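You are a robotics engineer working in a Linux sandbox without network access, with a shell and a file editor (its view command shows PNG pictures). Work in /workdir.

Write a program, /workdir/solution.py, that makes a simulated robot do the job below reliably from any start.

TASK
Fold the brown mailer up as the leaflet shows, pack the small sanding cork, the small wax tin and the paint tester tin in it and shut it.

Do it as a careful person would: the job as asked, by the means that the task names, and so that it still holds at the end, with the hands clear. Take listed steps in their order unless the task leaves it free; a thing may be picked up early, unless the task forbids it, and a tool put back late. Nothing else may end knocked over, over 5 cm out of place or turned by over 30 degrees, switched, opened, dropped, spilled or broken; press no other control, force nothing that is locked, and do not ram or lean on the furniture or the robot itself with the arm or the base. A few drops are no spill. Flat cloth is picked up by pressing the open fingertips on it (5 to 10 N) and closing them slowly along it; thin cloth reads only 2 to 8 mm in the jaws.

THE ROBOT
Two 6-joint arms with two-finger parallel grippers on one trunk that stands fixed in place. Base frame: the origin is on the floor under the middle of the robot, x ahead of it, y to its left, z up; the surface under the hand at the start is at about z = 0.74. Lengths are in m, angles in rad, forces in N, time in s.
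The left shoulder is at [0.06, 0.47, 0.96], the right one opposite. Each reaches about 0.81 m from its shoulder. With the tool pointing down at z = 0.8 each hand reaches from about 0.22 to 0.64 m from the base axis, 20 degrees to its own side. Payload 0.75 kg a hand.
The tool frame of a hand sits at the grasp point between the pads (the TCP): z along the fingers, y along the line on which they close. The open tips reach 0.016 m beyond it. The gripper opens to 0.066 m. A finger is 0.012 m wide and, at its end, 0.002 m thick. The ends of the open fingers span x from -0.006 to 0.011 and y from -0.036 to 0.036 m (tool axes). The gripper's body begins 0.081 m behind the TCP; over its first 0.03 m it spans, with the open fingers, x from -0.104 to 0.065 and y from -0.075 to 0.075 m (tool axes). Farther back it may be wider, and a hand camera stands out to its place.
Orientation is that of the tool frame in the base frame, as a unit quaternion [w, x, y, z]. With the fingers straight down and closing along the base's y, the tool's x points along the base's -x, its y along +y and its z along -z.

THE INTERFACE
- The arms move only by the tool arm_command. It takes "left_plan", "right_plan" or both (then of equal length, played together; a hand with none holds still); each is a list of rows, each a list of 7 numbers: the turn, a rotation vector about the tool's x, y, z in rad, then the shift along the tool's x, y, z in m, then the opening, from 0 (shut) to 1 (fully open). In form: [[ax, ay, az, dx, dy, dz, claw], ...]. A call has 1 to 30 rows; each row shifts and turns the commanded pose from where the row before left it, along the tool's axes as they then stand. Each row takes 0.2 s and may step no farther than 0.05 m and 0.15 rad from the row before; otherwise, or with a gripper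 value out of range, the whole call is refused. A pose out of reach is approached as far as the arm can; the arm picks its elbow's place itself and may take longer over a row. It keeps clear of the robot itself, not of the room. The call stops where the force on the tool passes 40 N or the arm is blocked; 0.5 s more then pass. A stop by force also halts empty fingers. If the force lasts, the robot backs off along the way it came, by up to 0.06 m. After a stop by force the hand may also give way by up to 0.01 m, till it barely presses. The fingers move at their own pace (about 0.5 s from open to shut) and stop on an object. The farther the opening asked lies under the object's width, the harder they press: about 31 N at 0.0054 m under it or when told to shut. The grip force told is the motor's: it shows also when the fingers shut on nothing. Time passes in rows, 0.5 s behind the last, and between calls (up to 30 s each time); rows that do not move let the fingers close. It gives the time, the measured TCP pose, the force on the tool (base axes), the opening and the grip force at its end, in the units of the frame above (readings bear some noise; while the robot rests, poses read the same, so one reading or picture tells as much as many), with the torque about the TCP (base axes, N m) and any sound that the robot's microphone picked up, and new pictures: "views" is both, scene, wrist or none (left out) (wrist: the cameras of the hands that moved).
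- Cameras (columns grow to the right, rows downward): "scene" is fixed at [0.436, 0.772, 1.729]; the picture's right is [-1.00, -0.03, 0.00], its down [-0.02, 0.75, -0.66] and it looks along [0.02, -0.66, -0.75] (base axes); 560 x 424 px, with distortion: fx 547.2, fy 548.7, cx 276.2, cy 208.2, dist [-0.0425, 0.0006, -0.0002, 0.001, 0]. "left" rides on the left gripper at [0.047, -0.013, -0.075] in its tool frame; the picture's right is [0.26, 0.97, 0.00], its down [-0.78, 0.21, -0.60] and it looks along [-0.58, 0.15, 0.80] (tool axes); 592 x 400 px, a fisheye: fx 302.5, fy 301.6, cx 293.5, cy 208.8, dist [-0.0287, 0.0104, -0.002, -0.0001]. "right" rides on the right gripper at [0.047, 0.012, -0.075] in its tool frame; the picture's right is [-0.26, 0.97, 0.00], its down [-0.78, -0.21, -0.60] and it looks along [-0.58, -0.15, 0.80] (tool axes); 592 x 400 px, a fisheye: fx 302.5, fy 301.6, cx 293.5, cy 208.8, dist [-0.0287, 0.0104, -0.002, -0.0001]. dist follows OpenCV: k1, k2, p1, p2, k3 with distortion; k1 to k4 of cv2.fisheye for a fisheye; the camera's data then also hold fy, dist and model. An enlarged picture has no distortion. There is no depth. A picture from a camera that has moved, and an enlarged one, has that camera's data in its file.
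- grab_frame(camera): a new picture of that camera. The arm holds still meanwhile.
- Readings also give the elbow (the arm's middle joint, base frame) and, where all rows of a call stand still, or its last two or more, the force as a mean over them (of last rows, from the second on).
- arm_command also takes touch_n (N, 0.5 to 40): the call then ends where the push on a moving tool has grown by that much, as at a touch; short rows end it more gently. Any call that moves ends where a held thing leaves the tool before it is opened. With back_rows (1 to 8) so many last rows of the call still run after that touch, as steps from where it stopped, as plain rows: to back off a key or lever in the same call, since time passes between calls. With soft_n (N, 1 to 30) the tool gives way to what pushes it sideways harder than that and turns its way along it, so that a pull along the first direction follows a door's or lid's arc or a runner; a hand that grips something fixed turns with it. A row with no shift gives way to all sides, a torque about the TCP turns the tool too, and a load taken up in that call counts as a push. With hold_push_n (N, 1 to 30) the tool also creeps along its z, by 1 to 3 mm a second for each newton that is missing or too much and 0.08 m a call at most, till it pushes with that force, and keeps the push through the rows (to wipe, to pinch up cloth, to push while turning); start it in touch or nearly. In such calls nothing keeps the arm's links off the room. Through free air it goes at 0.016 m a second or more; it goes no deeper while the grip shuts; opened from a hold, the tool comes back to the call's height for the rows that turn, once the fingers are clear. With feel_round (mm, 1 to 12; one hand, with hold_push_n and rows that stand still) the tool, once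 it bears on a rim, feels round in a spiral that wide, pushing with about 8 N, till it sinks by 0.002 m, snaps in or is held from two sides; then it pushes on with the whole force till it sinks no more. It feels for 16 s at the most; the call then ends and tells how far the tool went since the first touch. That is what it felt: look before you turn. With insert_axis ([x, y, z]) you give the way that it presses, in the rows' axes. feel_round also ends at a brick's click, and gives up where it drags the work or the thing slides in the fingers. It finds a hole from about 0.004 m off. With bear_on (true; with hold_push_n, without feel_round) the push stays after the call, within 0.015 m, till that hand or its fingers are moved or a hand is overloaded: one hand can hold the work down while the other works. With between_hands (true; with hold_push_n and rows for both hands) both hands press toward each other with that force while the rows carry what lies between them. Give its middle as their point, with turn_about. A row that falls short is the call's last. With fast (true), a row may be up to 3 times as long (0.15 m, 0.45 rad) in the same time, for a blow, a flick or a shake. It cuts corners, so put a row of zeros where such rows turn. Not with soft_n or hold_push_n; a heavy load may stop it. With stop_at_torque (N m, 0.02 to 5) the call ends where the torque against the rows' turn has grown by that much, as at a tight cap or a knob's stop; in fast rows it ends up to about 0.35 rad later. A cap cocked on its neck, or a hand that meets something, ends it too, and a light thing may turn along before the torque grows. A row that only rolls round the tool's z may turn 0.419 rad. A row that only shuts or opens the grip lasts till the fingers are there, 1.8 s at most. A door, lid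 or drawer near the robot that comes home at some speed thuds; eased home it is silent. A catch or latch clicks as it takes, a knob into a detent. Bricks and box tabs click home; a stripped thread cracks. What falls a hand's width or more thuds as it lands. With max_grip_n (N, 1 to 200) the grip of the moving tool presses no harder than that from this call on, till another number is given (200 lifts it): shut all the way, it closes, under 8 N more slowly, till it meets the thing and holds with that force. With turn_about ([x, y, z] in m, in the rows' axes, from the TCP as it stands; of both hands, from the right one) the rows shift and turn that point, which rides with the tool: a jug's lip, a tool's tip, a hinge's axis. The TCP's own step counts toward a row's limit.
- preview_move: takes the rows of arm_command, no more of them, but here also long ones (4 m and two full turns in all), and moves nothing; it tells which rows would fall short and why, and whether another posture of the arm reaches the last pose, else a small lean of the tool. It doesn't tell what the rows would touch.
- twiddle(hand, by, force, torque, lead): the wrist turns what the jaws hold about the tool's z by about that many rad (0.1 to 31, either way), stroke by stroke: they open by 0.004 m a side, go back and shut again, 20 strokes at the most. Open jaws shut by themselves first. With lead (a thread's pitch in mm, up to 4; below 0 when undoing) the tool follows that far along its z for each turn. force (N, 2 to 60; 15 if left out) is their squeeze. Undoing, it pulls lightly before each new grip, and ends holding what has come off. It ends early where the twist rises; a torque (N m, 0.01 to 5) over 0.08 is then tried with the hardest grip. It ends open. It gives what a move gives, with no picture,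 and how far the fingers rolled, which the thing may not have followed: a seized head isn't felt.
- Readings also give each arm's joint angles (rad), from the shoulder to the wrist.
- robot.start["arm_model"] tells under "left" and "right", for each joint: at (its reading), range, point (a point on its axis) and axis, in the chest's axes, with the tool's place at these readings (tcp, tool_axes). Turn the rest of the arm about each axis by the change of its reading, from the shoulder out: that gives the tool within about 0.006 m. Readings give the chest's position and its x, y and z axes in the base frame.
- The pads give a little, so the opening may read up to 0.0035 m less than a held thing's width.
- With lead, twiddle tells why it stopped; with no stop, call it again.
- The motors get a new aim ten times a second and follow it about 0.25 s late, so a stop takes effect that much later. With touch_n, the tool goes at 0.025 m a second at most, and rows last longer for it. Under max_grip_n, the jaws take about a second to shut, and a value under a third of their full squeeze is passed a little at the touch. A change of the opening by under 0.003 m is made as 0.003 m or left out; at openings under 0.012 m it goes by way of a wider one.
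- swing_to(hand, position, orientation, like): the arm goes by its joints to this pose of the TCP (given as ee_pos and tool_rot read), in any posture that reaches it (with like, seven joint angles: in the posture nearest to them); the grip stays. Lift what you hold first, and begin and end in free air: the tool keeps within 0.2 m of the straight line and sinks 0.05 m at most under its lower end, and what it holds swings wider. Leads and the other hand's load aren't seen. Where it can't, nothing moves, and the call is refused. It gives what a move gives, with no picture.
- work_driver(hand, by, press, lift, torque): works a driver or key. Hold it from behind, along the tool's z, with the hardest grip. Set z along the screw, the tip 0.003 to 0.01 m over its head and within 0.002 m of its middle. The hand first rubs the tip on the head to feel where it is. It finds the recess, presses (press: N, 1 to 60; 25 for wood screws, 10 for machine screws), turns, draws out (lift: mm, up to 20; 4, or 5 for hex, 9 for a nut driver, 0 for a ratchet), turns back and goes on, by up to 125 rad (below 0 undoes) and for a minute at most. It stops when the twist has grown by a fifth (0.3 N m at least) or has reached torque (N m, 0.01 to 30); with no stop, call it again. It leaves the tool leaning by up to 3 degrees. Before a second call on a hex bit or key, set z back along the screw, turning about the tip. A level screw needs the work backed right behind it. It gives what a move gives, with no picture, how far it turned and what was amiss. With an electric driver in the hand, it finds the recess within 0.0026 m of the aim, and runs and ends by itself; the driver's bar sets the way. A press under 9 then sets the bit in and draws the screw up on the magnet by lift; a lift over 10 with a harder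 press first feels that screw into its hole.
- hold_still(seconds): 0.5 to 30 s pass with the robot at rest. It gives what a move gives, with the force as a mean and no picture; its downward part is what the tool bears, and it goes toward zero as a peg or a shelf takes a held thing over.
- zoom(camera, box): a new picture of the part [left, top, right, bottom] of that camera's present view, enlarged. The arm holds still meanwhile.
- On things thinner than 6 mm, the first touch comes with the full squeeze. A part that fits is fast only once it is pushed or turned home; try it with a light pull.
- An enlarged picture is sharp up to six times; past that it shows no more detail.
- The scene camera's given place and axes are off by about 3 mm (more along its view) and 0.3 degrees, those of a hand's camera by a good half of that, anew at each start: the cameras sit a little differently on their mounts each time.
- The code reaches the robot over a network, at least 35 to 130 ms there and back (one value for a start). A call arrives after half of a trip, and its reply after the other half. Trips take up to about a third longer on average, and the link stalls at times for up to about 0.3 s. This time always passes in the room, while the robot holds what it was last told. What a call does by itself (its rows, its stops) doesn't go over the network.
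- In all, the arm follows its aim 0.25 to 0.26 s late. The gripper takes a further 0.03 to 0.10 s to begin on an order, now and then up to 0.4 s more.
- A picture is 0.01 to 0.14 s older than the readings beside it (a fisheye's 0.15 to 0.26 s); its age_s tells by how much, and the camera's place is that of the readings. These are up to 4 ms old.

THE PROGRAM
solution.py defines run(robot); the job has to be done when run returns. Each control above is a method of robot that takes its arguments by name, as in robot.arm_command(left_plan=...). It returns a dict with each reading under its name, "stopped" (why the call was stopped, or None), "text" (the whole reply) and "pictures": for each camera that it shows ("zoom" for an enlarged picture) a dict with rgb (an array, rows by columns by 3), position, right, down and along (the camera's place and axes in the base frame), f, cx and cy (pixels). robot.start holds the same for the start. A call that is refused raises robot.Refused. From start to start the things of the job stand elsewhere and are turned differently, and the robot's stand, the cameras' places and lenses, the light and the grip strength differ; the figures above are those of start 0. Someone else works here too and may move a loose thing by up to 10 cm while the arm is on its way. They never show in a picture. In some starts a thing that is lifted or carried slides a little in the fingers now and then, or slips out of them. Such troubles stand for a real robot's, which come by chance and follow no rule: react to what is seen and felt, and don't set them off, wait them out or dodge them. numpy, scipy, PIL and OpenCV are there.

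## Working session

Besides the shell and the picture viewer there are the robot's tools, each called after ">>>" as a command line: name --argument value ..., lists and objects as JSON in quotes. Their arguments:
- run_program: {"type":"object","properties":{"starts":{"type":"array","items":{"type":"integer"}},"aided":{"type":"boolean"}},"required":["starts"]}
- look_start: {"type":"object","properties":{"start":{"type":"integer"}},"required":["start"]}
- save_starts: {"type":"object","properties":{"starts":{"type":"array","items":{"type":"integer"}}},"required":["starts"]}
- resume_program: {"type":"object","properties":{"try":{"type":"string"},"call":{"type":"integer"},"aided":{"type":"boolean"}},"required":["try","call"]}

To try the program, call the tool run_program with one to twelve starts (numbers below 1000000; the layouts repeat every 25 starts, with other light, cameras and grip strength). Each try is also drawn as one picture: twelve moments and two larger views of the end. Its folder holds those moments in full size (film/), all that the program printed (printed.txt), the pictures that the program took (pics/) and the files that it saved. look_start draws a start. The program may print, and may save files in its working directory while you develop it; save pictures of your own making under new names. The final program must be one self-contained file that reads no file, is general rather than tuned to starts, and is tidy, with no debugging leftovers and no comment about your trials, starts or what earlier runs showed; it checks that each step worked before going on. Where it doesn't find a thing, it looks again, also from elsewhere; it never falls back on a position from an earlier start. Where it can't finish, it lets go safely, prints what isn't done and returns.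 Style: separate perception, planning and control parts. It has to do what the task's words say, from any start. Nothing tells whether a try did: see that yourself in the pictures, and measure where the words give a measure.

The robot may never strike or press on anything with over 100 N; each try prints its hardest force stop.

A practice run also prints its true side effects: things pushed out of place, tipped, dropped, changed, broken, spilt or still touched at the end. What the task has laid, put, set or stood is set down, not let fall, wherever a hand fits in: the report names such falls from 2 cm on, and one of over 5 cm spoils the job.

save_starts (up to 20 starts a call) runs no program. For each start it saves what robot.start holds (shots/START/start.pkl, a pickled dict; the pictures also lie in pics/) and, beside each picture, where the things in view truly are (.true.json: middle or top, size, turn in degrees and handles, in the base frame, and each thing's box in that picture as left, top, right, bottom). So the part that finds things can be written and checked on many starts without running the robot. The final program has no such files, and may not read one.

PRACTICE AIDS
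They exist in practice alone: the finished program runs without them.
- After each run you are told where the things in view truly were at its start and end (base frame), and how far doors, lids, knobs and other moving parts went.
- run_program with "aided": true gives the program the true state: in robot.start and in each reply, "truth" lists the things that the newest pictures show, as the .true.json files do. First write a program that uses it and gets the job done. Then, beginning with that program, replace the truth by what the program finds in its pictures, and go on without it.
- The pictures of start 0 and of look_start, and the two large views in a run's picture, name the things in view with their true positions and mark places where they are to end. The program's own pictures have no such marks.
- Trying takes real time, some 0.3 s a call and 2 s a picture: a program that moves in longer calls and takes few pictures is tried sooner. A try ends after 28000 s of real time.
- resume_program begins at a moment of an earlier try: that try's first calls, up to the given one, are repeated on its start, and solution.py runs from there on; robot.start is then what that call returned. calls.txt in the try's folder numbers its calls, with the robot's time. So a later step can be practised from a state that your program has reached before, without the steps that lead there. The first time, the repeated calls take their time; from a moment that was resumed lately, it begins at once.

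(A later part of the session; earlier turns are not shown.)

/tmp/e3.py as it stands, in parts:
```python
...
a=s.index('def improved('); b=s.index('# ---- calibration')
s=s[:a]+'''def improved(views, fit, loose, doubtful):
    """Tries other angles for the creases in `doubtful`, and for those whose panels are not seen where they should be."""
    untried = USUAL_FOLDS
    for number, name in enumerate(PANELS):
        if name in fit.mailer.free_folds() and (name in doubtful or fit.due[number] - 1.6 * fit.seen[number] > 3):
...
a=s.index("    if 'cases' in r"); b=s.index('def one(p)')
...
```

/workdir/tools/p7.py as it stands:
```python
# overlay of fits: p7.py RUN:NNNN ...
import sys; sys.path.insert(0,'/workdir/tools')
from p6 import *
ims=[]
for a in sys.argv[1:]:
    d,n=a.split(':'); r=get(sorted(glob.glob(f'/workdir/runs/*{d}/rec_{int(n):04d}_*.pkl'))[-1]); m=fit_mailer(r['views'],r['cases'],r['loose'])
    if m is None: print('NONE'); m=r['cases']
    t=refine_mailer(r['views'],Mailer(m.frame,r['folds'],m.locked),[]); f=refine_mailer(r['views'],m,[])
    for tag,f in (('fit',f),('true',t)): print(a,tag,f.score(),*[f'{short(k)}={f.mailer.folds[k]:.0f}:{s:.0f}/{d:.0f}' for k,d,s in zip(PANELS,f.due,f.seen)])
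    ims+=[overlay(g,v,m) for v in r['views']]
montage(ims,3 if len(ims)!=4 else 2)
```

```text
truly, at the end (base frame, m): brown mailer middle [0.429, 0.036, 0.741], turned -92.0 degrees; brown mailer left wall top middle [0.432, 0.122, 0.8], turned to 81.7 degrees (shut 90.0, open 0.0); brown mailer left outer wall middle [0.432, 0.125, 0.771], turned to 89.6 degrees (shut 90.0, open 0.0); brown mailer left lid wing middle [0.432, 0.112, 0.776], turned to 93.9 degrees (shut 90.0, open 0.0); brown mailer left inner wall middle [0.431, 0.118, 0.772], turned to 97.5 degrees (shut 90.0, open 0.0); brown mailer right wall top middle [0.427, -0.049, 0.8], turned to 82.7 degrees (shut 90.0, open 0.0); brown mailer lid middle [0.43, 0.036, 0.797], turned to 91.4 degrees (shut 90.0, open 0.0); brown mailer right outer wall middle [0.427, -0.052, 0.771], turned to 89.6 degrees (shut 90.0, open 0.0); brown mailer right inner wall middle [0.427, -0.045, 0.772], turned to 96.5 degrees (shut 90.0, open 0.0); brown mailer right lid wing middle [0.428, -0.039, 0.776], turned to 93.6 degrees (shut 90.0, open 0.0); brown mailer front wall middle [0.375, 0.038, 0.77], turned to 89.3 degrees (shut 90.0, open 0.0); brown mailer tuck flap middle [0.378, 0.038, 0.769], turned to 88.1 degrees (shut 90.0, open 0.0); brown mailer back wall middle [0.483, 0.035, 0.771], turned to 91.1 degrees (shut 90.0, open 0.0); gilt ornament middle [0.505, 0.405, 0.746], turned 0.0 degrees; white china knob middle [0.472, 0.489, 0.752], turned -90.0 degrees; white china knob middle [0.53, 0.489, 0.752], turned -90.0 degrees
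truly, parts that move: brown mailer left inner wall turns from 90 (shut) to 0 (open) degrees: 0 at the start, -0.1 to 102.7 on the way, 97.5 at the end; brown mailer left wall top turns from 90 (shut) to 0 (open) degrees: 0 at the start, 0 to 95.7 on the way, 81.7 at the end; brown mailer left front ear turns from 90 (shut) to 0 (open) degrees: -0 at the start, -13 to 168.5 on the way, 89.5 at the end; brown mailer left outer wall turns from 90 (shut) to 0 (open) degrees: -0 at the start, -0.9 to 90.6 on the way, 89.6 at the end; brown mailer left back ear turns from 90 (shut) to 0 (open) degrees: 0 at the start, -2.1 to 168.6 on the way, 89.5 at the end; brown mailer front wall turns from 90 (shut) to 0 (open) degrees: 0 at the start, 0 to 140.6 on the way, 89.3 at the end; brown mailer right front ear turns from 90 (shut) to 0 (open) degrees: -0 at the start, -17.5 to 168.2 on the way, 89.8 at the end; brown mailer right outer wall turns from 90 (shut) to 0 (open) degrees: -0 at the start, -1.1 to 90.5 on the way, 89.6 at the end

start 135: the program ran to its end; ended at 1237 s after 722 calls; force stops 0; side effects: none; picture: runs/068_start135/film.png
truly, at the start (base frame, m): brown mailer middle [0.355, -0.033, 0.741], turned -123.0 degrees; small sanding cork middle [0.558, 0.206, 0.749], turned -113.0 degrees; brown mailer inside top [0.358, -0.035, 0.743], turned -123.0 degrees; small wax tin middle [0.305, 0.241, 0.75], turned -161.0 degrees; paint tester tin middle [0.427, 0.221, 0.753], turned -166.0 degrees; brown mailer front wall middle [0.285, 0.011, 0.741], turned to 0.0 degrees (shut 90.0, open 0.0); brown mailer back wall middle [0.425, -0.078, 0.741], turned to -0.0 degrees (shut 90.0, open 0.0); brown mailer right outer wall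 middle [0.292, -0.132, 0.741], turned to -0.0 degrees (shut 90.0, open 0.0); brown mailer left outer wall middle [0.419, 0.066, 0.741], turned to -0.0 degrees (shut 90.0, open 0.0); brown mailer right front ear middle [0.228, -0.081, 0.741], turned to -0.0 degrees (shut 90.0, open 0.0); brown mailer right back ear middle [0.365, -0.169, 0.741], turned to 0.0 degrees (shut 90.0, open 0.0); brown mailer left front ear middle [0.345, 0.102, 0.741], turned to -0.0 degrees (shut 90.0, open 0.0); brown mailer left back ear middle [0.482, 0.014, 0.741], turned to 0.0 degrees (shut 90.0, open 0.0); brown mailer right wall top middle [0.274, -0.159, 0.741], turned to 0.0 degrees (shut 90.0, open 0.0); brown mailer left wall top middle [0.436, 0.093, 0.741], turned to 0.0 degrees (shut 90.0, open 0.0); brown mailer lid middle [0.494, -0.122, 0.741], turned to -0.0 degrees (shut 90.0, open 0.0)
truly, at the end (base frame, m): brown mailer middle [0.423, 0.035, 0.741], turned -92.0 degrees; brown mailer left wall top middle [0.426, 0.12, 0.8], turned to 80.9 degrees (shut 90.0, open 0.0); brown mailer left outer wall middle [0.426, 0.123, 0.771], turned to 89.6 degrees (shut 90.0, open 0.0); brown mailer left lid wing middle [0.427, 0.11, 0.776], turned to 94.4 degrees (shut 90.0, open 0.0); brown mailer left inner wall middle [0.426, 0.116, 0.772], turned to 98.3 degrees (shut 90.0, open 0.0); brown mailer right wall top middle [0.421, -0.05, 0.8], turned to 80.9 degrees (shut 90.0, open 0.0); brown mailer lid middle [0.424, 0.035, 0.797], turned to 91.5 degrees (shut 90.0, open 0.0); brown mailer right outer wall middle [0.421, -0.054, 0.771], turned to 89.6 degrees (shut 90.0, open 0.0); brown mailer right front ear middle [0.39, -0.049, 0.769], turned to 89.7 degrees (shut 90.0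, open 0.0); brown mailer right inner wall middle [0.421, -0.047, 0.772], turned to 98.3 degrees (shut 90.0, open 0.0); brown mailer right lid wing middle [0.422, -0.041, 0.776], turned to 94.8 degrees (shut 90.0, open 0.0); brown mailer front wall middle [0.369, 0.036, 0.77], turned to 89.4 degrees (shut 90.0, open 0.0); brown mailer tuck flap middle [0.372, 0.036, 0.769], turned to 88.1 degrees (shut 90.0, open 0.0); brown mailer back wall middle [0.477, 0.033, 0.771], turned to 91.0 degrees (shut 90.0, open 0.0); gilt ornament middle [0.555, 0.455, 0.746], turned 0.0 degrees; white china knob middle [0.522, 0.539, 0.752], turned -90.0 degrees
truly, parts that move: brown mailer front wall turns from 90 (shut) to 0 (open) degrees: 0 at the start, 0 to 140.4 on the way, 89.4 at the end; brown mailer back wall turns from 90 (shut) to 0 (open) degrees: -0 at the start, -0 to 141.1 on the way, 91 at the end; brown mailer right outer wall turns from 90 (shut) to 0 (open) degrees: -0 at the start, -0.1 to 90.5 on the way, 89.6 at the end; brown mailer left outer wall turns from 90 (shut) to 0 (open) degrees: -0 at the start, -0.2 to 90.6 on the way, 89.6 at the end; brown mailer right front ear turns from 90 (shut) to 0 (open) degrees: -0 at the start, -16.5 to 171.1 on the way, 89.7 at the end; brown mailer right back ear turns from 90 (shut) to 0 (open) degrees: 0 at the start, -17.6 to 170 on the way, 89.5 at the end; brown mailer left front ear turns from 90 (shut) to 0 (open) degrees: -0 at the start, -12.5 to 168.6 on the way, 89.5 at the end; brown mailer left back ear turns from 90 (shut) to 0 (open) degrees: 0 at the start, -1.4 to 168.9 on the way, 89.5 at the end

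start 137: the program ran to its end; ended at 1193 s after 677 calls; force stops 0; side effects: none; picture: runs/068_start137/film.png
truly, at the start (base frame, m): brown mailer middle [0.306, -0.081, 0.741], turned -89.0 degrees; small sanding cork middle [0.571, 0.225, 0.749], turned 0.0 degrees; brown mailer inside top [0.31, -0.08, 0.743], turned -89.0 degrees; small wax tin middle [0.425, 0.131, 0.75], turned -33.0 degrees; paint tester tin middle [0.31, 0.177, 0.753], turned 143.0 degrees; brown mailer back wall middle [0.389, -0.079, 0.741], turned to -0.0 degrees (shut 90.0, open 0.0); brown mailer right back ear middle [0.39, -0.187, 0.741], turned to 0.0 degrees (shut 90.0, open 0.0); brown mailer right outer wall middle [0.309, -0.198, 0.741], turned to -0.0 degrees (shut 90.0, open 0.0); brown mailer front wall middle [0.223, -0.082, 0.741], turned to 0.0 degrees (shut 90.0, open 0.0); brown mailer left back ear middle [0.385, 0.03, 0.741], turned to 0.0 degrees (shut 90.0, open 0.0); brown mailer lid middle [0.471, -0.077, 0.741], turned to -0.0 degrees (shut 90.0, open 0.0); brown mailer left outer wall middle [0.304, 0.037, 0.741], turned to -0.0 degrees (shut 90.0, open 0.0); brown mailer right wall top middle [0.309, -0.23, 0.741], turned to 0.0 degrees (shut 90.0, open 0.0); brown mailer right lid wing middle [0.473, -0.175, 0.741], turned to 0.0 degrees (shut 90.0, open 0.0); brown mailer right front ear middle [0.227, -0.191, 0.741], turned to -0.0 degrees (shut 90.0, open 0.0); brown mailer left wall top middle [0.303, 0.069, 0.741], turned to 0.0 degrees (shut 90.0, open 0.0)
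truly, at the end (base frame, m): brown mailer left wall top middle [0.428, 0.117, 0.8], turned to 81.9 degrees (shut 90.0, open 0.0); brown mailer left outer wall middle [0.429, 0.12, 0.771], turned to 89.6 degrees (shut 90.0, open 0.0); brown mailer left lid wing middle [0.429, 0.108, 0.776], turned to 93.0 degrees (shut 90.0, open 0.0); brown mailer left inner wall middle [0.428, 0.113, 0.772], turned to 97.3 degrees (shut 90.0, open 0.0); brown mailer right wall top middle [0.424, -0.053, 0.8], turned to 83.1 degrees (shut 90.0, open 0.0); brown mailer right outer wall middle [0.424, -0.057, 0.771], turned to 89.6 degrees (shut 90.0, open 0.0); brown mailer lid middle [0.427, 0.032, 0.797], turned to 91.5 degrees (shut 90.0, open 0.0); brown mailer right inner wall middle [0.424, -0.05, 0.772], turned to 96.1 degrees (shut 90.0, open 0.0); brown mailer front wall middle [0.372, 0.033, 0.77], turned to 89.3 degrees (shut 90.0, open 0.0); brown mailer tuck flap middle [0.375, 0.033, 0.769], turned to 88.0 degrees (shut 90.0, open 0.0); brown mailer back wall middle [0.48, 0.03, 0.771], turned to 91.0 degrees (shut 90.0, open 0.0); gilt ornament middle [0.505, 0.505, 0.746], turned 0.0 degrees; leaflet middle [0.738, 0.079, 0.873], turned -97.0 degrees; white china knob middle [0.472, 0.589, 0.752], turned -90.0 degrees; white china knob middle [0.53, 0.589, 0.752], turned -90.0 degrees
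truly, parts that move: brown mailer back wall turns from 90 (shut) to 0 (open) degrees: -0 at the start, -0 to 140 on the way, 91 at the end; brown mailer right back ear turns from 90 (shut) to 0 (open) degrees: 0 at the start, -13 to 168.7 on the way, 89.5 at the end; brown mailer right outer wall turns from 90 (shut) to 0 (open) degrees: -0 at the start, -0.3 to 90.5 on the way, 89.6 at the end; brown mailer front wall turns from 90 (shut) to 0 (open) degrees: 0 at the start, 0 to 140.7 on the way, 89.3 at the end; brown mailer left back ear turns from 90 (shut) to 0 (open) degrees: 0 at the start, -1.9 to 169.5 on the way, 89.5 at the end; brown mailer lid turns from 90 (shut) to 0 (open) degrees: -0 at the start, -2.2 to 91.5 on the way, 91.5 at the end; brown mailer left outer wall turns from 90 (shut) to 0 (open) degrees: -0 at the start, -0.9 to 90.6 on the way, 89.6 at the end; brown mailer right wall top turns from 90 (shut) to 0 (open) degrees: 0 at the start, -0.1 to 99.2 on the way, 83.1 at the end

start 139: the program ran to its end; ended at 1271 s after 727 calls; force stops 0; side effects: none; picture: runs/068_start139/film.png
truly, at the start (base frame, m): brown mailer middle [0.382, -0.235, 0.741], turned -105.0 degrees; small sanding cork middle [0.576, -0.106, 0.749], turned 88.0 degrees; brown mailer inside top [0.386, -0.236, 0.743], turned -105.0 degrees; small wax tin middle [0.484, 0.21, 0.75], turned 5.0 degrees; paint tester tin middle [0.519, 0.034, 0.753], turned -16.0 degrees; brown mailer left inner wall middle [0.43, -0.059, 0.741], turned to 0.0 degrees (shut 90.0, open 0.0); brown mailer left wall top middle [0.422, -0.09, 0.741], turned to 0.0 degrees (shut 90.0, open 0.0); brown mailer left front ear middle [0.332, -0.108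, 0.741], turned to -0.0 degrees (shut 90.0, open 0.0); brown mailer left outer wall middle [0.413, -0.121, 0.741], turned to -0.0 degrees (shut 90.0, open 0.0); brown mailer front wall middle [0.302, -0.213, 0.741], turned to 0.0 degrees (shut 90.0, open 0.0); brown mailer back wall middle [0.462, -0.257, 0.741], turned to -0.0 degrees (shut 90.0, open 0.0); brown mailer right front ear middle [0.275, -0.318, 0.741], turned to -0.0 degrees (shut 90.0, open 0.0); brown mailer right outer wall middle [0.351, -0.348, 0.741], turned to -0.0 degrees (shut 90.0, open 0.0); brown mailer left back ear middle [0.489, -0.151, 0.741], turned to 0.0 degrees (shut 90.0, open 0.0); brown mailer right wall top middle [0.342, -0.379, 0.741], turned to 0.0 degrees (shut 90.0, open 0.0); brown mailer right back ear middle [0.432, -0.361, 0.741], turned to 0.0 degrees (shut 90.0, open 0.0)
truly, at the end (base frame, m): brown mailer middle [0.431, 0.032, 0.741], turned -93.0 degrees; brown mailer left wall top middle [0.436, 0.117, 0.8], turned to 82.1 degrees (shut 90.0, open 0.0); brown mailer left front ear middle [0.406, 0.119, 0.769], turned to 89.5 degrees (shut 90.0, open 0.0); brown mailer right wall top middle [0.426, -0.053, 0.8], turned to 82.4 degrees (shut 90.0, open 0.0); brown mailer left lid wing middle [0.437, 0.108, 0.776], turned to 92.3 degrees (shut 90.0, open 0.0); brown mailer front wall middle [0.377, 0.035, 0.77], turned to 89.4 degrees (shut 90.0, open 0.0); brown mailer left inner wall middle [0.436, 0.113, 0.772], turned to 97.1 degrees (shut 90.0, open 0.0); brown mailer left outer wall middle [0.436, 0.12, 0.771], turned to 89.6 degrees (shut 90.0, open 0.0); brown mailer tuck flap middle [0.38, 0.035, 0.769], turned to 88.1 degrees (shut 90.0, open 0.0);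 brown mailer lid middle [0.432, 0.032, 0.797], turned to 91.5 degrees (shut 90.0, open 0.0); brown mailer right outer wall middle [0.426, -0.056, 0.771], turned to 89.6 degrees (shut 90.0, open 0.0); brown mailer right lid wing middle [0.428, -0.044, 0.776], turned to 93.4 degrees (shut 90.0, open 0.0); brown mailer right inner wall middle [0.426, -0.049, 0.772], turned to 96.8 degrees (shut 90.0, open 0.0); brown mailer back wall middle [0.485, 0.029, 0.771], turned to 91.0 degrees (shut 90.0, open 0.0); gilt ornament middle [0.605, 0.355, 0.746], turned 0.0 degrees; white china knob middle [0.572, 0.439, 0.752], turned -90.0 degrees
truly, parts that move: brown mailer left inner wall turns from 90 (shut) to 0 (open) degrees: 0 at the start, -0.1 to 103.8 on the way, 97.1 at the end; brown mailer left wall top turns from 90 (shut) to 0 (open) degrees: 0 at the start, 0 to 92.3 on the way, 82.1 at the end; brown mailer left front ear turns from 90 (shut) to 0 (open) degrees: -0 at the start, -12 to 168.9 on the way, 89.5 at the end; brown mailer left outer wall turns from 90 (shut) to 0 (open) degrees: -0 at the start, -0.2 to 90.6 on the way, 89.6 at the end; brown mailer front wall turns from 90 (shut) to 0 (open) degrees: 0 at the start, 0 to 140.2 on the way, 89.4 at the end; brown mailer back wall turns from 90 (shut) to 0 (open) degrees: -0 at the start, -0.1 to 139.6 on the way, 91 at the end; brown mailer right front ear turns from 90 (shut) to 0 (open) degrees: -0 at the start, -17.5 to 169.7 on the way, 89.7 at the end; brown mailer right outer wall turns from 90 (shut) to 0 (open) degrees: -0 at the start, -0.6 to 90.5 on the way, 89.6 at the end

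start 140: the program ran to its end; ended at 1417 s after 804 calls; force stops 0; side effects: none; picture: runs/068_start140/film.png
truly, at the start (base frame, m): brown mailer middle [0.259, -0.007, 0.741], turned -102.0 degrees; small sanding cork middle [0.466, 0.323, 0.749], turned 36.0 degrees; brown mailer inside top [0.263, -0.008, 0.743], turned -102.0 degrees; small wax tin middle [0.436, 0.17, 0.75], turned -92.0 degrees; paint tester tin middle [0.313, 0.268, 0.753], turned -6.0 degrees; brown mailer left inner wall middle [0.296, 0.171, 0.741], turned to 0.0 degrees (shut 90.0, open 0.0); brown mailer left wall top middle [0.289, 0.139, 0.741], turned to 0.0 degrees (shut 90.0, open 0.0); brown mailer back wall middle [0.34, -0.024, 0.741], turned to -0.0 degrees (shut 90.0, open 0.0); brown mailer left outer wall middle [0.283, 0.108, 0.741], turned to -0.0 degrees (shut 90.0, open 0.0); brown mailer left back ear middle [0.361, 0.082, 0.741], turned to 0.0 degrees (shut 90.0, open 0.0); brown mailer front wall middle [0.178, 0.01, 0.741], turned to -0.0 degrees (shut 90.0, open 0.0); brown mailer right back ear middle [0.317, -0.13, 0.741], turned to 0.0 degrees (shut 90.0, open 0.0); brown mailer right outer wall middle [0.235, -0.122, 0.741], turned to -0.0 degrees (shut 90.0, open 0.0); brown mailer left front ear middle [0.201, 0.116, 0.741], turned to -0.0 degrees (shut 90.0, open 0.0); brown mailer lid middle [0.42, -0.041, 0.741], turned to -0.0 degrees (shut 90.0, open 0.0); brown mailer right wall top middle [0.228, -0.154, 0.741], turned to 0.0 degrees (shut 90.0, open 0.0)
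truly, at the end (base frame, m): brown mailer middle [0.699, -0.016, 0.741], turned -95.0 degrees; small sanding cork middle [0.694, -0.066, 0.752], turned -89.0 degrees; brown mailer inside top [0.703, -0.017, 0.743], turned -95.0 degrees; small wax tin middle [0.678, 0.037, 0.753], turned -146.0 degrees; paint tester tin middle [0.717, -0.008, 0.756], turned -75.0 degrees; brown mailer tuck flap middle [0.643, -0.011, 0.852], turned to 55.4 degrees (shut 90.0, open 0.0); brown mailer right lid wing middle [0.689, -0.093, 0.813], turned to 88.8 degrees (shut 90.0, open 0.0); brown mailer right wall top middle [0.691, -0.101, 0.8], turned to 82.3 degrees (shut 90.0, open 0.0); brown mailer right outer wall middle [0.691, -0.104, 0.771], turned to 89.6 degrees (shut 90.0, open 0.0); gilt ornament middle [0.505, 0.505, 0.746], turned 0.0 degrees; brown mailer left lid wing middle [0.704, 0.061, 0.813], turned to 88.8 degrees (shut 90.0, open 0.0); brown mailer left wall top middle [0.708, 0.069, 0.8], turned to 82.0 degrees (shut 90.0, open 0.0); brown mailer front wall middle [0.646, -0.011, 0.77], turned to 91.0 degrees (shut 90.0, open 0.0); brown mailer lid middle [0.71, -0.017, 0.83], turned to 53.5 degrees (shut 90.0, open 0.0); brown mailer left outer wall middle [0.708, 0.072, 0.771], turned to 89.6 degrees (shut 90.0, open 0.0); white china knob middle [0.472, 0.589, 0.752], turned -90.0 degrees
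truly, parts that move: brown mailer left inner wall turns from 90 (shut) to 0 (open) degrees: 0 at the start, -0.1 to 101 on the way, 97.2 at the end; brown mailer left wall top turns from 90 (shut) to 0 (open) degrees: 0 at the start, 0 to 95.9 on the way, 82 at the end; brown mailer back wall turns from 90 (shut) to 0 (open) degrees: -0 at the start, -0 to 141 on the way, 91 at the end; brown mailer left outer wall turns from 90 (shut) to 0 (open) degrees: -0 at the start, -1.8 to 90.6 on the way, 89.6 at the end; brown mailer left back ear turns from 90 (shut) to 0 (open) degrees: 0 at the start, -1 to 168.1 on the way, 89.5 at the end; brown mailer front wall turns from 90 (shut) to 0 (open) degrees: -0 at the start, -0 to 140.6 on the way, 91 at the end; brown mailer right back ear turns from 90 (shut) to 0 (open) degrees: 0 at the start, -16.2 to 168.2 on the way, 89.5 at the end; brown mailer right outer wall turns from 90 (shut) to 0 (open) degrees: -0 at the start, -0.6 to 90.5 on the way, 89.6 at the end

start 141: the program ran to its end; ended at 1168 s after 690 calls; force stops 0; side effects: none; picture: runs/068_start141/film.png
truly, at the start (base frame, m): brown mailer middle [0.372, 0.006, 0.742], turned -123.0 degrees; small sanding cork middle [0.471, 0.314, 0.749], turned -48.0 degrees; brown mailer inside top [0.375, 0.004, 0.743], turned -123.0 degrees; small wax tin middle [0.53, 0.134, 0.752], turned -47.0 degrees; paint tester tin middle [0.323, 0.217, 0.753], turned 171.0 degrees; brown mailer right front ear middle [0.245, -0.041, 0.742], turned to -0.0 degrees (shut 90.0, open 0.0); brown mailer right outer wall middle [0.309, -0.093, 0.741], turned to -0.0 degrees (shut 90.0, open 0.0); brown mailer right wall top middle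 [0.291, -0.12, 0.741], turned to 0.0 degrees (shut 90.0, open 0.0); brown mailer front wall middle [0.302, 0.051, 0.742], turned to -0.0 degrees (shut 90.0, open 0.0); brown mailer right inner wall middle [0.274, -0.147, 0.741], turned to 0.0 degrees (shut 90.0, open 0.0); brown mailer right back ear middle [0.382, -0.129, 0.741], turned to 0.0 degrees (shut 90.0, open 0.0); brown mailer left front ear middle [0.362, 0.142, 0.742], turned to -0.0 degrees (shut 90.0, open 0.0); brown mailer back wall middle [0.442, -0.039, 0.741], turned to 0.0 degrees (shut 90.0, open 0.0); brown mailer left inner wall middle [0.47, 0.159, 0.741], turned to 0.0 degrees (shut 90.0, open 0.0); brown mailer left wall top middle [0.453, 0.132, 0.741], turned to 0.0 degrees (shut 90.0, open 0.0); brown mailer left outer wall middle [0.435, 0.105, 0.741], turned to -0.0 degrees (shut 90.0, open 0.0)
truly, at the end (base frame, m): brown mailer middle [0.425, 0.033, 0.741], turned -91.0 degrees; brown mailer left wall top middle [0.427, 0.118, 0.8], turned to 83.1 degrees (shut 90.0, open 0.0); brown mailer left outer wall middle [0.427, 0.121, 0.771], turned to 89.6 degrees (shut 90.0, open 0.0); brown mailer left lid wing middle [0.428, 0.109, 0.776], turned to 92.0 degrees (shut 90.0, open 0.0); brown mailer left inner wall middle [0.427, 0.114, 0.772], turned to 96.2 degrees (shut 90.0, open 0.0); brown mailer right wall top middle [0.423, -0.052, 0.8], turned to 83.1 degrees (shut 90.0, open 0.0); brown mailer right outer wall middle [0.423, -0.056, 0.771], turned to 89.6 degrees (shut 90.0, open 0.0); brown mailer lid middle [0.426, 0.033, 0.797], turned to 91.4 degrees (shut 90.0, open 0.0); brown mailer right front ear middle [0.392, -0.052, 0.769], turned to 89.5 degrees (shut 90.0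, open 0.0); brown mailer right inner wall middle [0.423, -0.049, 0.772], turned to 96.1 degrees (shut 90.0, open 0.0); brown mailer right lid wing middle [0.424, -0.043, 0.776], turned to 92.0 degrees (shut 90.0, open 0.0); brown mailer front wall middle [0.371, 0.034, 0.77], turned to 89.3 degrees (shut 90.0, open 0.0); brown mailer tuck flap middle [0.374, 0.034, 0.769], turned to 88.1 degrees (shut 90.0, open 0.0); brown mailer back wall middle [0.478, 0.031, 0.771], turned to 91.0 degrees (shut 90.0, open 0.0); gilt ornament middle [0.555, 0.505, 0.746], turned 0.0 degrees; leaflet middle [0.768, 0.049, 0.873], turned -97.0 degrees
truly, parts that move: brown mailer right front ear turns from 90 (shut) to 0 (open) degrees: -0 at the start, -17.5 to 168.3 on the way, 89.5 at the end; brown mailer right outer wall turns from 90 (shut) to 0 (open) degrees: -0 at the start, -0.2 to 90.5 on the way, 89.6 at the end; brown mailer right wall top turns from 90 (shut) to 0 (open) degrees: 0 at the start, 0 to 99.4 on the way, 83.1 at the end; brown mailer front wall turns from 90 (shut) to 0 (open) degrees: -0 at the start, -0 to 140.1 on the way, 89.3 at the end; brown mailer right inner wall turns from 90 (shut) to 0 (open) degrees: 0 at the start, 0 to 99.9 on the way, 96.1 at the end; brown mailer right back ear turns from 90 (shut) to 0 (open) degrees: 0 at the start, -17.8 to 170.6 on the way, 89.5 at the end; brown mailer left front ear turns from 90 (shut) to 0 (open) degrees: -0 at the start, -11 to 169.7 on the way, 89.5 at the end; brown mailer back wall turns from 90 (shut) to 0 (open) degrees: 0 at the start, 0 to 141 on the way, 91 at the end

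start 143: the program ran to its end; ended at 1205 s after 688 calls; force stops 0; side effects: none; picture: runs/068_start143/film.png
truly, at the start (base frame, m): brown mailer middle [0.39, -0.201, 0.741], turned -114.0 degrees; small sanding cork middle [0.383, 0.15, 0.749], turned 175.0 degrees; brown mailer inside top [0.394, -0.203, 0.743], turned -114.0 degrees; small wax tin middle [0.42, 0.07, 0.75], turned -179.0 degrees; paint tester tin middle [0.531, 0.098, 0.753], turned -56.0 degrees; brown mailer right outer wall middle [0.342, -0.308, 0.741], turned to -0.0 degrees (shut 90.0, open 0.0); brown mailer right back ear middle [0.42, -0.334, 0.741], turned to 0.0 degrees (shut 90.0, open 0.0); brown mailer back wall middle [0.466, -0.235, 0.741], turned to -0.0 degrees (shut 90.0, open 0.0); brown mailer right wall top middle [0.329, -0.338, 0.741], turned to 0.0 degrees (shut 90.0, open 0.0); brown mailer right front ear middle [0.271, -0.267, 0.741], turned to -0.0 degrees (shut 90.0, open 0.0); brown mailer right inner wall middle [0.316, -0.367, 0.741], turned to 0.0 degrees (shut 90.0, open 0.0); brown mailer front wall middle [0.315, -0.167, 0.741], turned to 0.0 degrees (shut 90.0, open 0.0); brown mailer right lid wing middle [0.501, -0.358, 0.741], turned to 0.0 degrees (shut 90.0, open 0.0); brown mailer lid middle [0.54, -0.269, 0.741], turned to -0.0 degrees (shut 90.0, open 0.0); brown mailer left back ear middle [0.509, -0.136, 0.741], turned to 0.0 degrees (shut 90.0, open 0.0); brown mailer left outer wall middle [0.439, -0.094, 0.741], turned to -0.0 degrees (shut 90.0, open 0.0)
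truly, at the end (base frame, m): brown mailer middle [0.429, 0.034, 0.741], turned -94.0 degrees; brown mailer left wall top middle [0.434, 0.119, 0.8], turned to 81.6 degrees (shut 90.0, open 0.0); brown mailer left outer wall middle [0.434, 0.122, 0.771], turned to 89.6 degrees (shut 90.0, open 0.0); brown mailer left lid wing middle [0.434, 0.109, 0.776], turned to 94.6 degrees (shut 90.0, open 0.0); brown mailer left inner wall middle [0.434, 0.115, 0.772], turned to 97.6 degrees (shut 90.0, open 0.0); brown mailer right wall top middle [0.423, -0.051, 0.8], turned to 81.7 degrees (shut 90.0, open 0.0); brown mailer right outer wall middle [0.423, -0.055, 0.771], turned to 89.6 degrees (shut 90.0, open 0.0); brown mailer lid middle [0.429, 0.034, 0.797], turned to 91.5 degrees (shut 90.0, open 0.0); brown mailer right inner wall middle [0.423, -0.047, 0.772], turned to 97.5 degrees (shut 90.0, open 0.0); brown mailer right lid wing middle [0.425, -0.041, 0.776], turned to 94.4 degrees (shut 90.0, open 0.0); brown mailer front wall middle [0.374, 0.037, 0.77], turned to 89.4 degrees (shut 90.0, open 0.0); brown mailer tuck flap middle [0.377, 0.037, 0.769], turned to 88.1 degrees (shut 90.0, open 0.0); brown mailer back wall middle [0.482, 0.03, 0.771], turned to 91.0 degrees (shut 90.0, open 0.0); gilt ornament middle [0.506, 0.405, 0.746], turned 0.0 degrees; white china knob middle [0.472, 0.489, 0.752], turned -90.0 degrees; white china knob middle [0.53, 0.489, 0.752], turned -90.0 degrees
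truly, parts that move: brown mailer right outer wall turns from 90 (shut) to 0 (open) degrees: -0 at the start, -0.6 to 90.5 on the way, 89.6 at the end; brown mailer right back ear turns from 90 (shut) to 0 (open) degrees: 0 at the start, -15.6 to 169.1 on the way, 90 at the end; brown mailer back wall turns from 90 (shut) to 0 (open) degrees: -0 at the start, -0 to 141.3 on the way, 91 at the end; brown mailer right wall top turns from 90 (shut) to 0 (open) degrees: 0 at the start, -0.1 to 99.5 on the way, 81.7 at the end; brown mailer right front ear turns from 90 (shut) to 0 (open) degrees: -0 at the start, -17.9 to 171.5 on the way, 89.9 at the end; brown mailer right inner wall turns from 90 (shut) to 0 (open) degrees: 0 at the start, 0 to 108.6 on the way, 97.5 at the end; brown mailer front wall turns from 90 (shut) to 0 (open) degrees: 0 at the start, 0 to 141 on the way, 89.4 at the end; brown mailer right lid wing turns from 90 (shut) to 0 (open) degrees: 0 at the start, -0.7 to 170.5 on the way, 94.4 at the end
```

```bash
cd /workdir; for d in runs/068*; do echo "== $d"; grep -E '^(!!|DONE|FAILED|<run|[A-Za-z]*Error)' $d/log.txt | cut -c1-170; done
```

```text
== runs/068_start126
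DONE 707 1269 real 2486 iL=97 
== runs/068_start127
FAILED 847 Traceback (most recent call last):
<run_path>.Unfinished: lock the right side
== runs/068_start128
DONE 692 1194 real 2318 iL=97 
== runs/068_start130
DONE 709 1244 real 2395  
== runs/068_start131
DONE 696 1233 real 2434  
== runs/068_start132
DONE 699 1196 real 2421  
== runs/068_start135
!! While trying to set the wax tin aside: stopped in row 8 (left hand): the held thing left the tool; the commanded pose is now the measured one.
DONE 722 1237 real 2361  
== runs/068_start137
DONE 677 1192 real 2280  
== runs/068_start139
DONE 727 1270 real 2403  
== runs/068_start140
FAILED 804 ^^^
<run_path>.Unfinished: make out the mailer
== runs/068_start141
DONE 690 1167 real 2392  
== runs/068_start143
DONE 688 1204 real 2308 iL=98 
```

```bash
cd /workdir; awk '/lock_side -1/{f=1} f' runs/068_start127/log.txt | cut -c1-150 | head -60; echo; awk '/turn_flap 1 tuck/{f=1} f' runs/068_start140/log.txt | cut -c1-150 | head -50
```

```text
# 485 lock_side -1 | t 857 real 1518  
# 485 raise_side -1 | t 857 real 1518  
# 485 nip_side -1 | t 857 real 1518  
    488 l [-56  35  35] m [ 2 -1  1] f [-2  3  3] w2 front=89 
    489 l [-54  35  35] m [ 0 -1  0] f [ 0  0 -9] w2  box 423 27 743 yaw -91 tilt 1
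    498 r [-10 158  38] m [-2  2 -3] f [ 1 -5  1] w63 tR=22 iR=22 box 422 29 742 yaw -91 tilt 1
    499 r [-12 175  46] m [ 0  0 -2] f [-1  1  3] w62 tR=6 iR=6 
    507 r [-15 155  31] m [ 1  1 -1] f [ 0 -1  0] w62 oR=2 tR=8 iR=7 
    508 r [-20  43  91] m [4 1 3] f [ 1 -3 -3] w62 beR=91 oR=90 tR=62 iR=18 
    510 r [-18 120  96] m [1 0 1] f [ 0 -1 -1] w62 oR=50 tR=34 iR=7 
    ?? 515 fit [-0.1 -1.1 -0.3] beR 85/91
    517 r [-17  98  51] m [ 2 -2  3] f [-2  2  0] w62 oR=90 tR=80 iR=14 box 422 31 742 yaw -91 tilt 0
    518 r [-17  85  53] m [2 0 1] f [ 0  0 -1] w40 feR=90 beR=90 tR=88 
    519 r [-18  78  43] m [ 3 -1  6] f [ 0  0 -3] w26 tR=100 iR=20 
    520 r [-18  73  10] m [ 0 -2  1] f [-1  2  1] w35 iR=54 
    521 r [-18  85  10] m [ 0 -3  2] f [-1  2  0] w10 tR=70 iR=108 
  call 523 {'heard': 'click, click'}
    523 r [-18  85   2] m [-2 -2  2] f [-2  3  2] w10 tR=82 iR=99 
    524 r [-18  83  15] m [-1 -1 -1] f [-2  3  4] w14 iR=98 
    ?? 535 fit [-0.5 -0.7  0.7] tR 62/82
    ?? 541 fit [0.5 0.3 0.7] feR 97/90 tR 56/82
# 541 lock_side -1 | t 956 real 1756  
    544 l [-55  35  35] m [2 0 1] f [ 1 -3 -3] w2 back=89 
    ?? 549 fit [0.6 0.7 0.2] feR 96/90 iR 53/98
    557 r [-18  85   2] m [-1 -1  2] f [-1  1  0] w11 tR=85 iR=95 
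    559 r [-18  85   2] m [-1 -1  1] f [-1  1  1] w10 tR=86 
    561 r [-18  85   2] m [-2 -1  1] f [-1  1  1] w10 iR=94 
    567 r [-18  85   2] m [-3 -1  2] f [ 1 -1 -1] w10  
    569 r [-18  85   2] m [-1 -1  4] f [-1  2  0] w10  
    575 l [-55  36  35] m [ 1 -1  1] f [ 1 -2  1] w2  box 423 29 743 yaw -91 tilt 1
    576 l [-54  35  43] m [1 0 0] f [0 0 2] w26  box 423 29 741 yaw -91 tilt 0
    ?? 583 fit [-1.  -1.  -0.1] oR 94/90 tR 53/86
    ?? 589 fit [ 0.4  0.2 -0.1] feR 96/90 tR 56/86
# 589 lock_side -1 | t 1042 real 1951  
    593 l [-54  35  35] m [ 0 -1  0] f [ 0  0 -8] w2  box 424 29 743 yaw -91 tilt 1
    ?? 597 fit [0.2 1.  0.5] feR 96/90 tR 57/86 iR 55/94
    607 r [-18  85   2] m [-3 -2  2] f [-1  2  1] w9  box 422 30 742 yaw -91 tilt 1
    612 r [-18  83  15] m [-4  1  0] f [0 1 3] w14  
    613 r [-18  85   2] m [-4 -2  1] f [-1  2  1] w10  
    615 r [-18  85   2] m [-3 -1  3] f [0 1 0] w10  
    617 r [-18  85   2] m [-2 -2  4] f [-2  3  0] w10  
    619 r [-18  85   2] m [-4 -2  3] f [0 1 0] w10  
    ?? 631 fit [-0.2 -0.4  0.7] tR 62/85
    ?? 637 fit [0.7 0.2 0.7] feR 95/90
    ?? 650 fit [-0.7 -0.3  0.6] oR 94/90 tR 52/85
    ?? 656 fit [0.5 0.3 0.6] feR 95/90 tR 59/85
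# 656 lock_side -1 | t 1161 real 2174  
    ?? 664 fit [-0.8  0.4  0.4] feR 95/90 iR 53/94
    678 r [-18  85   2] m [-3 -1  3] f [ 2 -1 -2] w11  
    684 r [-18  85   2] m [-1 -1  4] f [ 1 -1 -4] w10  
    686 r [-18  85   2] m [-3 -2  4] f [ 2 -1 -4] w10  
    ?? 698 fit [ 0.  -0.8  0.7] tR 58/86
    ?? 704 fit [0.6 0.2 0.8] feR 94/90
    ?? 717 fit [-0.5 -0.3  0.7] tR 63/86
    ?? 723 fit [0.5 0.1 0.8] feR 95/90
    727 r [-10  83  64] m [-3  3 -1] f [  5 -10 -18] w50  
    ?? 736 fit [-0.3  0.6  0.7] oR 94/90 tR 55/86
    746 r [-10  83  64] m [-3  4 -2] f [  4 -10 -22] w50  
    ?? 755 fit [-0.6 -1.1  0.7] oR 94/90 tR 57/86
    ?? 761 fit [0.5 0.2 0.8] tR 58/86

# 646 turn_flap 1 tuck rim_hold 95 10 | t 1089 real 2066  
    649 l [ 58  57 193] m [-1 -1  0] f [-1  2  1] w24 tR=81 box 417 37 741 yaw -91 tilt 0
    650 l [ 58  57 193] m [ 1 -2  0] f [-2  2  1] w2 lid=-2 
    651 l [ 28  57 162] m [ 0  1 -1] f [ 1 -1 -1] w2 lid=12 tuck=77 box 449 38 742 yaw -91 tilt 1
    653 l [ 34  57 182] m [ 3  3 -1] f [-1  0  2] w2 lid=5 tuck=44 box 437 39 742 yaw -90 tilt 0
    654 l [ 37  60 181] m [ 1  0 -1] f [-2  2  2] w24 lid=1 
    655 l [ 25 117 212] m [1 0 1] f [0 0 0] w24 back=91 
# 659 turn_flap 1 tuck rim_hold 95 10 | t 1125 real 2135  
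    662 l [ 26  57 185] m [ 2  0 -1] f [-3  3  2] w2 tuck=42 
    663 l [ 17  57 158] m [0 0 1] f [-1  1  1] w2 lid=8 tuck=89 box 444 39 742 yaw -90 tilt 0
    665 l [ 22  57 180] m [ 3  1 -1] f [ 0 -1 -1] w2 lid=4 tuck=51 box 442 40 742 yaw -90 tilt 0
    666 l [ 25  58 179] m [2 0 0] f [-1  1  1] w24 lid=1 
    675 l [-40   0  82] m [ 0 -1  1] f [-1  1  1] w20 front=91 lid=75 tuck=55 box 448 39 741 yaw -92 tilt 0
    676 l [-33   0  62] m [-2 -3  3] f [  2  -2 -11] w0 lid=87 tuck=35 wL=93 wR=91 box 453 38 741 yaw -92 tilt 0
    678 l [-20   0 104] m [ 0  0 -1] f [-1  2  3] w0 lid=63 tuck=44 
    679 l [-21  13 196] m [ 1  2 -1] f [ 1 -2 -1] w0 lid=54 
    ?? 689 fit [-0.7 -0.1 -0.3] lid 58/54 tuck 39/44 wL 104/93
    ?? 695 fit [ 0.5 -0.1 -0.3] lid 58/54 tuck 40/44 wR 95/91
# 695 shut_lid | t 1218 real 2293  
# 695 shift | t 1218 real 2293  
    697 l [-54  35  35] m [1 0 0] f [ 1 -1 -1] w26 lid=82 tuck=58 wL=91 box 490 1 741 yaw -96 tilt 0
    698 l [-54  35  35] m [ 2 -1 -1] f [-2  2  3] w0 lid=54 tuck=55 
    ?? 708 fit [-0.8 -0.3 -0. ] wL 97/91
# 708 shift | t 1239 real 2323  
    710 l [-54  35  35] m [-3 -1 -1] f [ 1  0 -1] w26 lid=82 tuck=62 box 520 -34 741 yaw -99 tilt 0
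    711 l [-54  35  35] m [-1 -2 -1] f [-3  3  2] w0 lid=70 
    712 l [-54  35  35] m [ 1 -1  0] f [-2  3  1] w0 lid=54 tuck=55 
    ?? 720 fit [-0.4  0.9 -0.5] lid 58/54 wL 103/91 wR 106/91
# 720 shift | t 1254 real 2357  
    722 r [-54  35  35] m [-1 -1  0] f [0 0 0] w26 lid=84 tuck=60 iR=98 box 540 8 741 yaw -82 tilt 0
    723 r [-54  35  35] m [ 0 -2  0] f [-2  3  1] w0 lid=74 
    724 r [-54  35  35] m [ 0  0 -2] f [-2  2  4] w0 lid=54 tuck=55 
    ?? 732 fit [ 0.5  0.4 -0.4] wL 104/90 wR 106/91
# 732 shift | t 1276 real 2406  
    734 l [-54  35  35] m [-1 -1  3] f [ 1 -2 -1] w26 lid=84 tuck=68 box 571 -15 741 yaw -84 tilt 0
    735 l [-54  35  35] m [-1 -2  2] f [0 1 0] w0 lid=76 tuck=64 
    736 l [-54  35  35] m [ 1  0 -1] f [ 0  0 -1] w0 lid=54 tuck=55 tL=82 
    ?? 744 fit [-0.6  0.7 -0.1] wL 104/90 wR 96/91
# 744 shift | t 1299 real 2448  
    746 l [-54  35  35] m [-1 -1 -2] f [-1  1  1] w26 lid=84 tuck=66 iL=97 wL=89 box 602 -42 741 yaw -87 tilt 0
    747 l [-54  35  35] m [ 0 -2 -2] f [-1  2  3] w0 lid=74 tuck=64 
    748 l [-54  35  35] m [ 1 -1 -1] f [-1  2  5] w0 tuck=55 
    750 l [-53  34  38] m [ 1 -1  0] f [-1  1  2] w26 lid=54 
    ?? 756 fit [-0.1 -1.2  0.1] wL 104/89 wR 96/91
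# 756 shift | t 1323 real 2487  
    758 r [-54  35  35] m [-2 -1 -1] f [1 0 0] w26 lid=84 tuck=63 wR=90 box 637 -11 741 yaw -90 tilt 0
    759 r [-54  35  35] m [-1 -2  0] f [0 1 0] w0 lid=72 tuck=62 
    760 r [-54  35  35] m [0 0 0] f [ 1 -2 -2] w0 lid=54 tuck=55 
    ?? 768 fit [ 0.5  0.6 -0.6] wL 104/89 wR 95/90
# 768 shift | t 1344 real 2523  
```

```bash
cd /workdir && awk '/# .* shut \|/{f=1} /turn_flap 1 tuck/{f=0} f' runs/068_start140/log.txt | cut -c1-130; for d in runs/068*; do echo "== $d"; awk '/# .* shut \|/{f=1} f' $d/log.txt | grep -E 'w50|box' | head -8 | cut -c1-130; done; python3 tools/p7.py 068_start127:535 068_start140:646 068_start140:659 >/dev/null; python3 - <<'E'
import cv2; i=cv2.imread('/workdir/view/a.png'); cv2.imwrite('/workdir/view/a.png',i[:800])
E
```

```text
# 578 shut | t 985 real 1804  
# 578 shut_lid | t 985 real 1804  
# 578 turn_flap -1 ('wing', -1) rim_hold 122 6 | t 985 real 1804  
    581 l [-10  83  65] m [-1  0  1] f [ 1 -2 -5] w50 oL=90 
    588 r [ 56 106 114] m [ 1 -2  0] f [-2  2  1] w2 lid=-1 
    589 r [ 31  62 115] m [0 0 1] f [-2  2  1] w2 wR=121 
    591 r [ 29  88 115] m [ 0 -1  0] f [ 0  0 -1] w2 wR=68 
# 597 crimp_flap -1 ('wing', -1) rim_hold | t 1018 real 1895  
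    600 r [ 44  61 115] m [-1 -1  1] f [-1 -1 -1] w34 lid=1 wR=126 box 419 33 743 yaw -91 tilt 1
    601 r [ 55  44 114] m [-1 -1  1] f [ 0 -2 -2] w9 lid=-2 wR=170 
    603 r [ 53 106 114] m [2 1 0] f [-1  0  0] w29 wR=94 box 419 33 741 yaw -91 tilt 0
    ?? 608 fit [0.5 1.3 0.1] wR 86/94
# 608 turn_flap 1 ('wing', 1) rim_hold 122 6 | t 1033 real 1941  
    ?? 616 fit [-1.  -0.7  0.2] wR 89/94
    627 l [ 32  62 115] m [0 0 0] f [-1  1  1] w2 wL=121 
    629 l [ 29  88 115] m [-1  0  0] f [ 1 -1 -3] w2 wL=68 
# 635 crimp_flap 1 ('wing', 1) rim_hold | t 1074 real 2031  
    638 l [ 44  61 115] m [ 1 -2  2] f [-3  1  2] w34 lid=-0 wL=127 
    639 l [ 55  44 114] m [-1 -1  1] f [-1 -1  0] w9 wL=170 beR=90 
    641 l [ 53 105 114] m [0 1 0] f [0 0 1] w28 wL=94 
== runs/068_start126
    611 l [-10  83  65] m [0 0 1] f [ 0 -1 -5] w50 oL=90 
    612 l [-10  83  66] m [-3  3 -3] f [  3  -6 -13] w50  
    650 r [-10  83  67] m [-2  1  0] f [  1  -4 -10] w50 iR=97 
    668 l [ 44  61 115] m [-1 -1  1] f [-2  0  0] w34 lid=0 wL=123 box 427 27 743 yaw -91 tilt 1
    671 l [ 53 106 114] m [-1  0 -2] f [-1  1  1] w29 wL=92 box 427 27 741 yaw -91 tilt 0
    694 l [-33   0  62] m [-4  1 -4] f [ 0  1 -2] w0 lid=91 tuck=88 tL=82 box 432 28 741 yaw -93 tilt 0
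== runs/068_start127
== runs/068_start128
    596 l [-10  83  65] m [-1  0  1] f [ 1 -2 -6] w50 oL=90 
    616 r [ 55  44 114] m [ 0 -1  1] f [ 0 -2 -1] w8 lid=-2 wR=172 box 424 28 743 yaw -91 tilt 1
    618 r [ 53 106 114] m [0 1 0] f [ 2 -2 -2] w29 lid=0 wR=93 box 424 28 741 yaw -91 tilt 0
    679 l [-33   0  62] m [-2  0 -4] f [-1  1 -3] w0 lid=92 tuck=88 tL=82 box 428 30 741 yaw -94 tilt 0
== runs/068_start130
    607 l [-10  83  65] m [0 0 0] f [ 2 -3 -5] w50 oL=90 
    627 r [ 54  44 114] m [1 1 4] f [ 3 -6 -5] w7 wR=172 box 421 39 743 yaw -89 tilt 1
    629 r [ 52 105 114] m [ 1 -1  0] f [0 0 0] w29 wR=93 box 421 39 741 yaw -89 tilt 0
    646 r [-10  83  66] m [-2  2 -3] f [  4  -8 -14] w50  
    665 l [ 55  44 114] m [-1 -1  2] f [ 1 -3 -1] w7 lid=-2 wL=172 box 421 40 743 yaw -90 tilt 1
    667 l [ 53 106 114] m [-1 -1 -1] f [0 1 1] w28 lid=-1 iL=99 wL=93 box 421 40 741 yaw -90 tilt 0
    690 l [-33   0  62] m [-4  1 -4] f [ 1  0 -5] w0 lid=92 tuck=88 box 424 41 741 yaw -92 tilt 0
== runs/068_start131
    600 l [-10  83  65] m [0 0 1] f [ 1 -2 -7] w50 oL=90 
    683 l [-33   0  62] m [-4  0 -4] f [-1  2 -3] w0 lid=92 tuck=88 box 424 34 741 yaw -93 tilt 0
== runs/068_start132
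    621 r [ 43  61 115] m [-2 -5  2] f [-1  0  1] w34 lid=-1 wR=127 box 427 34 743 yaw -90 tilt 1
    624 r [ 53 106 114] m [-1 -1 -2] f [-1  2  1] w28 wR=94 box 427 34 741 yaw -90 tilt 0
    686 l [-33   0  62] m [-4  1 -4] f [ 0  1 -3] w0 lid=91 tuck=88 box 429 35 741 yaw -92 tilt 0
    692 r [-11 143 129] m [-2 -1 -4] f [-2  3  2] w50  
== runs/068_start135
    654 l [-14  82  65] m [1 0 1] f [ 0 -1 -1] w50 iL=98 box 421 31 741 yaw -91 tilt 0
# 691 turn_flap 1 tuck rim_hold 95 10 | t 1151 real 2180  box 420 33 741 yaw -90 tilt 0
    709 l [-33   0  62] m [-3  0 -4] f [-1  2 -4] w0 lid=92 tuck=88 tR=81 box 423 33 741 yaw -92 tilt 0
    713 r [-13  84  63] m [ 3 -2  3] f [0 0 0] w50  box 423 35 741 yaw -92 tilt 0
== runs/068_start137
    581 l [-10  83  65] m [-1  0  0] f [ 2 -3 -7] w50 oL=90 iL=97 
    609 l [-13  83  64] m [0 0 1] f [ 1 -1 -2] w50  box 424 30 741 yaw -90 tilt 0
    664 l [-33   0  62] m [-3  1 -4] f [-1  2 -2] w0 lid=92 tuck=88 box 426 31 741 yaw -92 tilt 0
== runs/068_start139
    653 l [-12  85  65] m [1 0 1] f [ 0 -1 -1] w50 beL=90 
    671 l [ 32  62 115] m [1 2 1] f [-1  0  1] w2 wL=121 box 427 30 741 yaw -91 tilt 0
    708 l [-33   0  62] m [-2  0 -4] f [-1  2 -2] w0 lid=92 tuck=88 box 431 32 741 yaw -93 tilt 0
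== runs/068_start140
    581 l [-10  83  65] m [-1  0  1] f [ 1 -2 -5] w50 oL=90 
    600 r [ 44  61 115] m [-1 -1  1] f [-1 -1 -1] w34 lid=1 wR=126 box 419 33 743 yaw -91 tilt 1
    603 r [ 53 106 114] m [2 1 0] f [-1  0  0] w29 wR=94 box 419 33 741 yaw -91 tilt 0
    649 l [ 58  57 193] m [-1 -1  0] f [-1  2  1] w24 tR=81 box 417 37 741 yaw -91 tilt 0
    651 l [ 28  57 162] m [ 0  1 -1] f [ 1 -1 -1] w2 lid=12 tuck=77 box 449 38 742 yaw -91 tilt 1
    653 l [ 34  57 182] m [ 3  3 -1] f [-1  0  2] w2 lid=5 tuck=44 box 437 39 742 yaw -90 tilt 0
    663 l [ 17  57 158] m [0 0 1] f [-1  1  1] w2 lid=8 tuck=89 box 444 39 742 yaw -90 tilt 0
    665 l [ 22  57 180] m [ 3  1 -1] f [ 0 -1 -1] w2 lid=4 tuck=51 box 442 40 742 yaw -90 tilt 0
== runs/068_start141
    614 r [ 55  44 114] m [ 0 -1  2] f [ 2 -4 -2] w7 wR=172 box 423 31 743 yaw -90 tilt 1
    616 r [ 53 106 114] m [ 2 -1 -1] f [-1  1  2] w28 wR=92 box 423 31 741 yaw -90 tilt 0
    651 l [ 44  61 115] m [-1 -7  2] f [-2  2  2] w30 wL=133 box 423 31 743 yaw -90 tilt 1
    654 l [ 53 105 114] m [0 0 0] f [-1  1  1] w29 wL=92 box 423 31 741 yaw -90 tilt 0
    677 l [-33   0  62] m [-4 -1 -4] f [ 0  0 -3] w0 lid=91 tuck=88 feR=91 box 425 32 741 yaw -92 tilt 0
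    681 r [-12  82  64] m [0 0 1] f [ 2 -2 -1] w50 feR=90 tR=83 iR=96 
== runs/068_start143
# 608 crimp_flap -1 ('wing', -1) rim_hold | t 1045 real 1972  box 425 32 741 yaw -91 tilt 0
    650 l [ 55  44 114] m [-1 -3  2] f [ 1 -2 -1] w8 wL=172 box 425 32 743 yaw -91 tilt 1
    652 l [ 53 106 114] m [0 0 0] f [ 1 -1 -1] w28 lid=-0 tL=81 wL=95 box 425 32 741 yaw -91 tilt 0
    675 l [-33   0  62] m [-4 -1 -4] f [-1  2 -2] w0 lid=92 tuck=88 box 429 33 741 yaw -94 tilt 0
```

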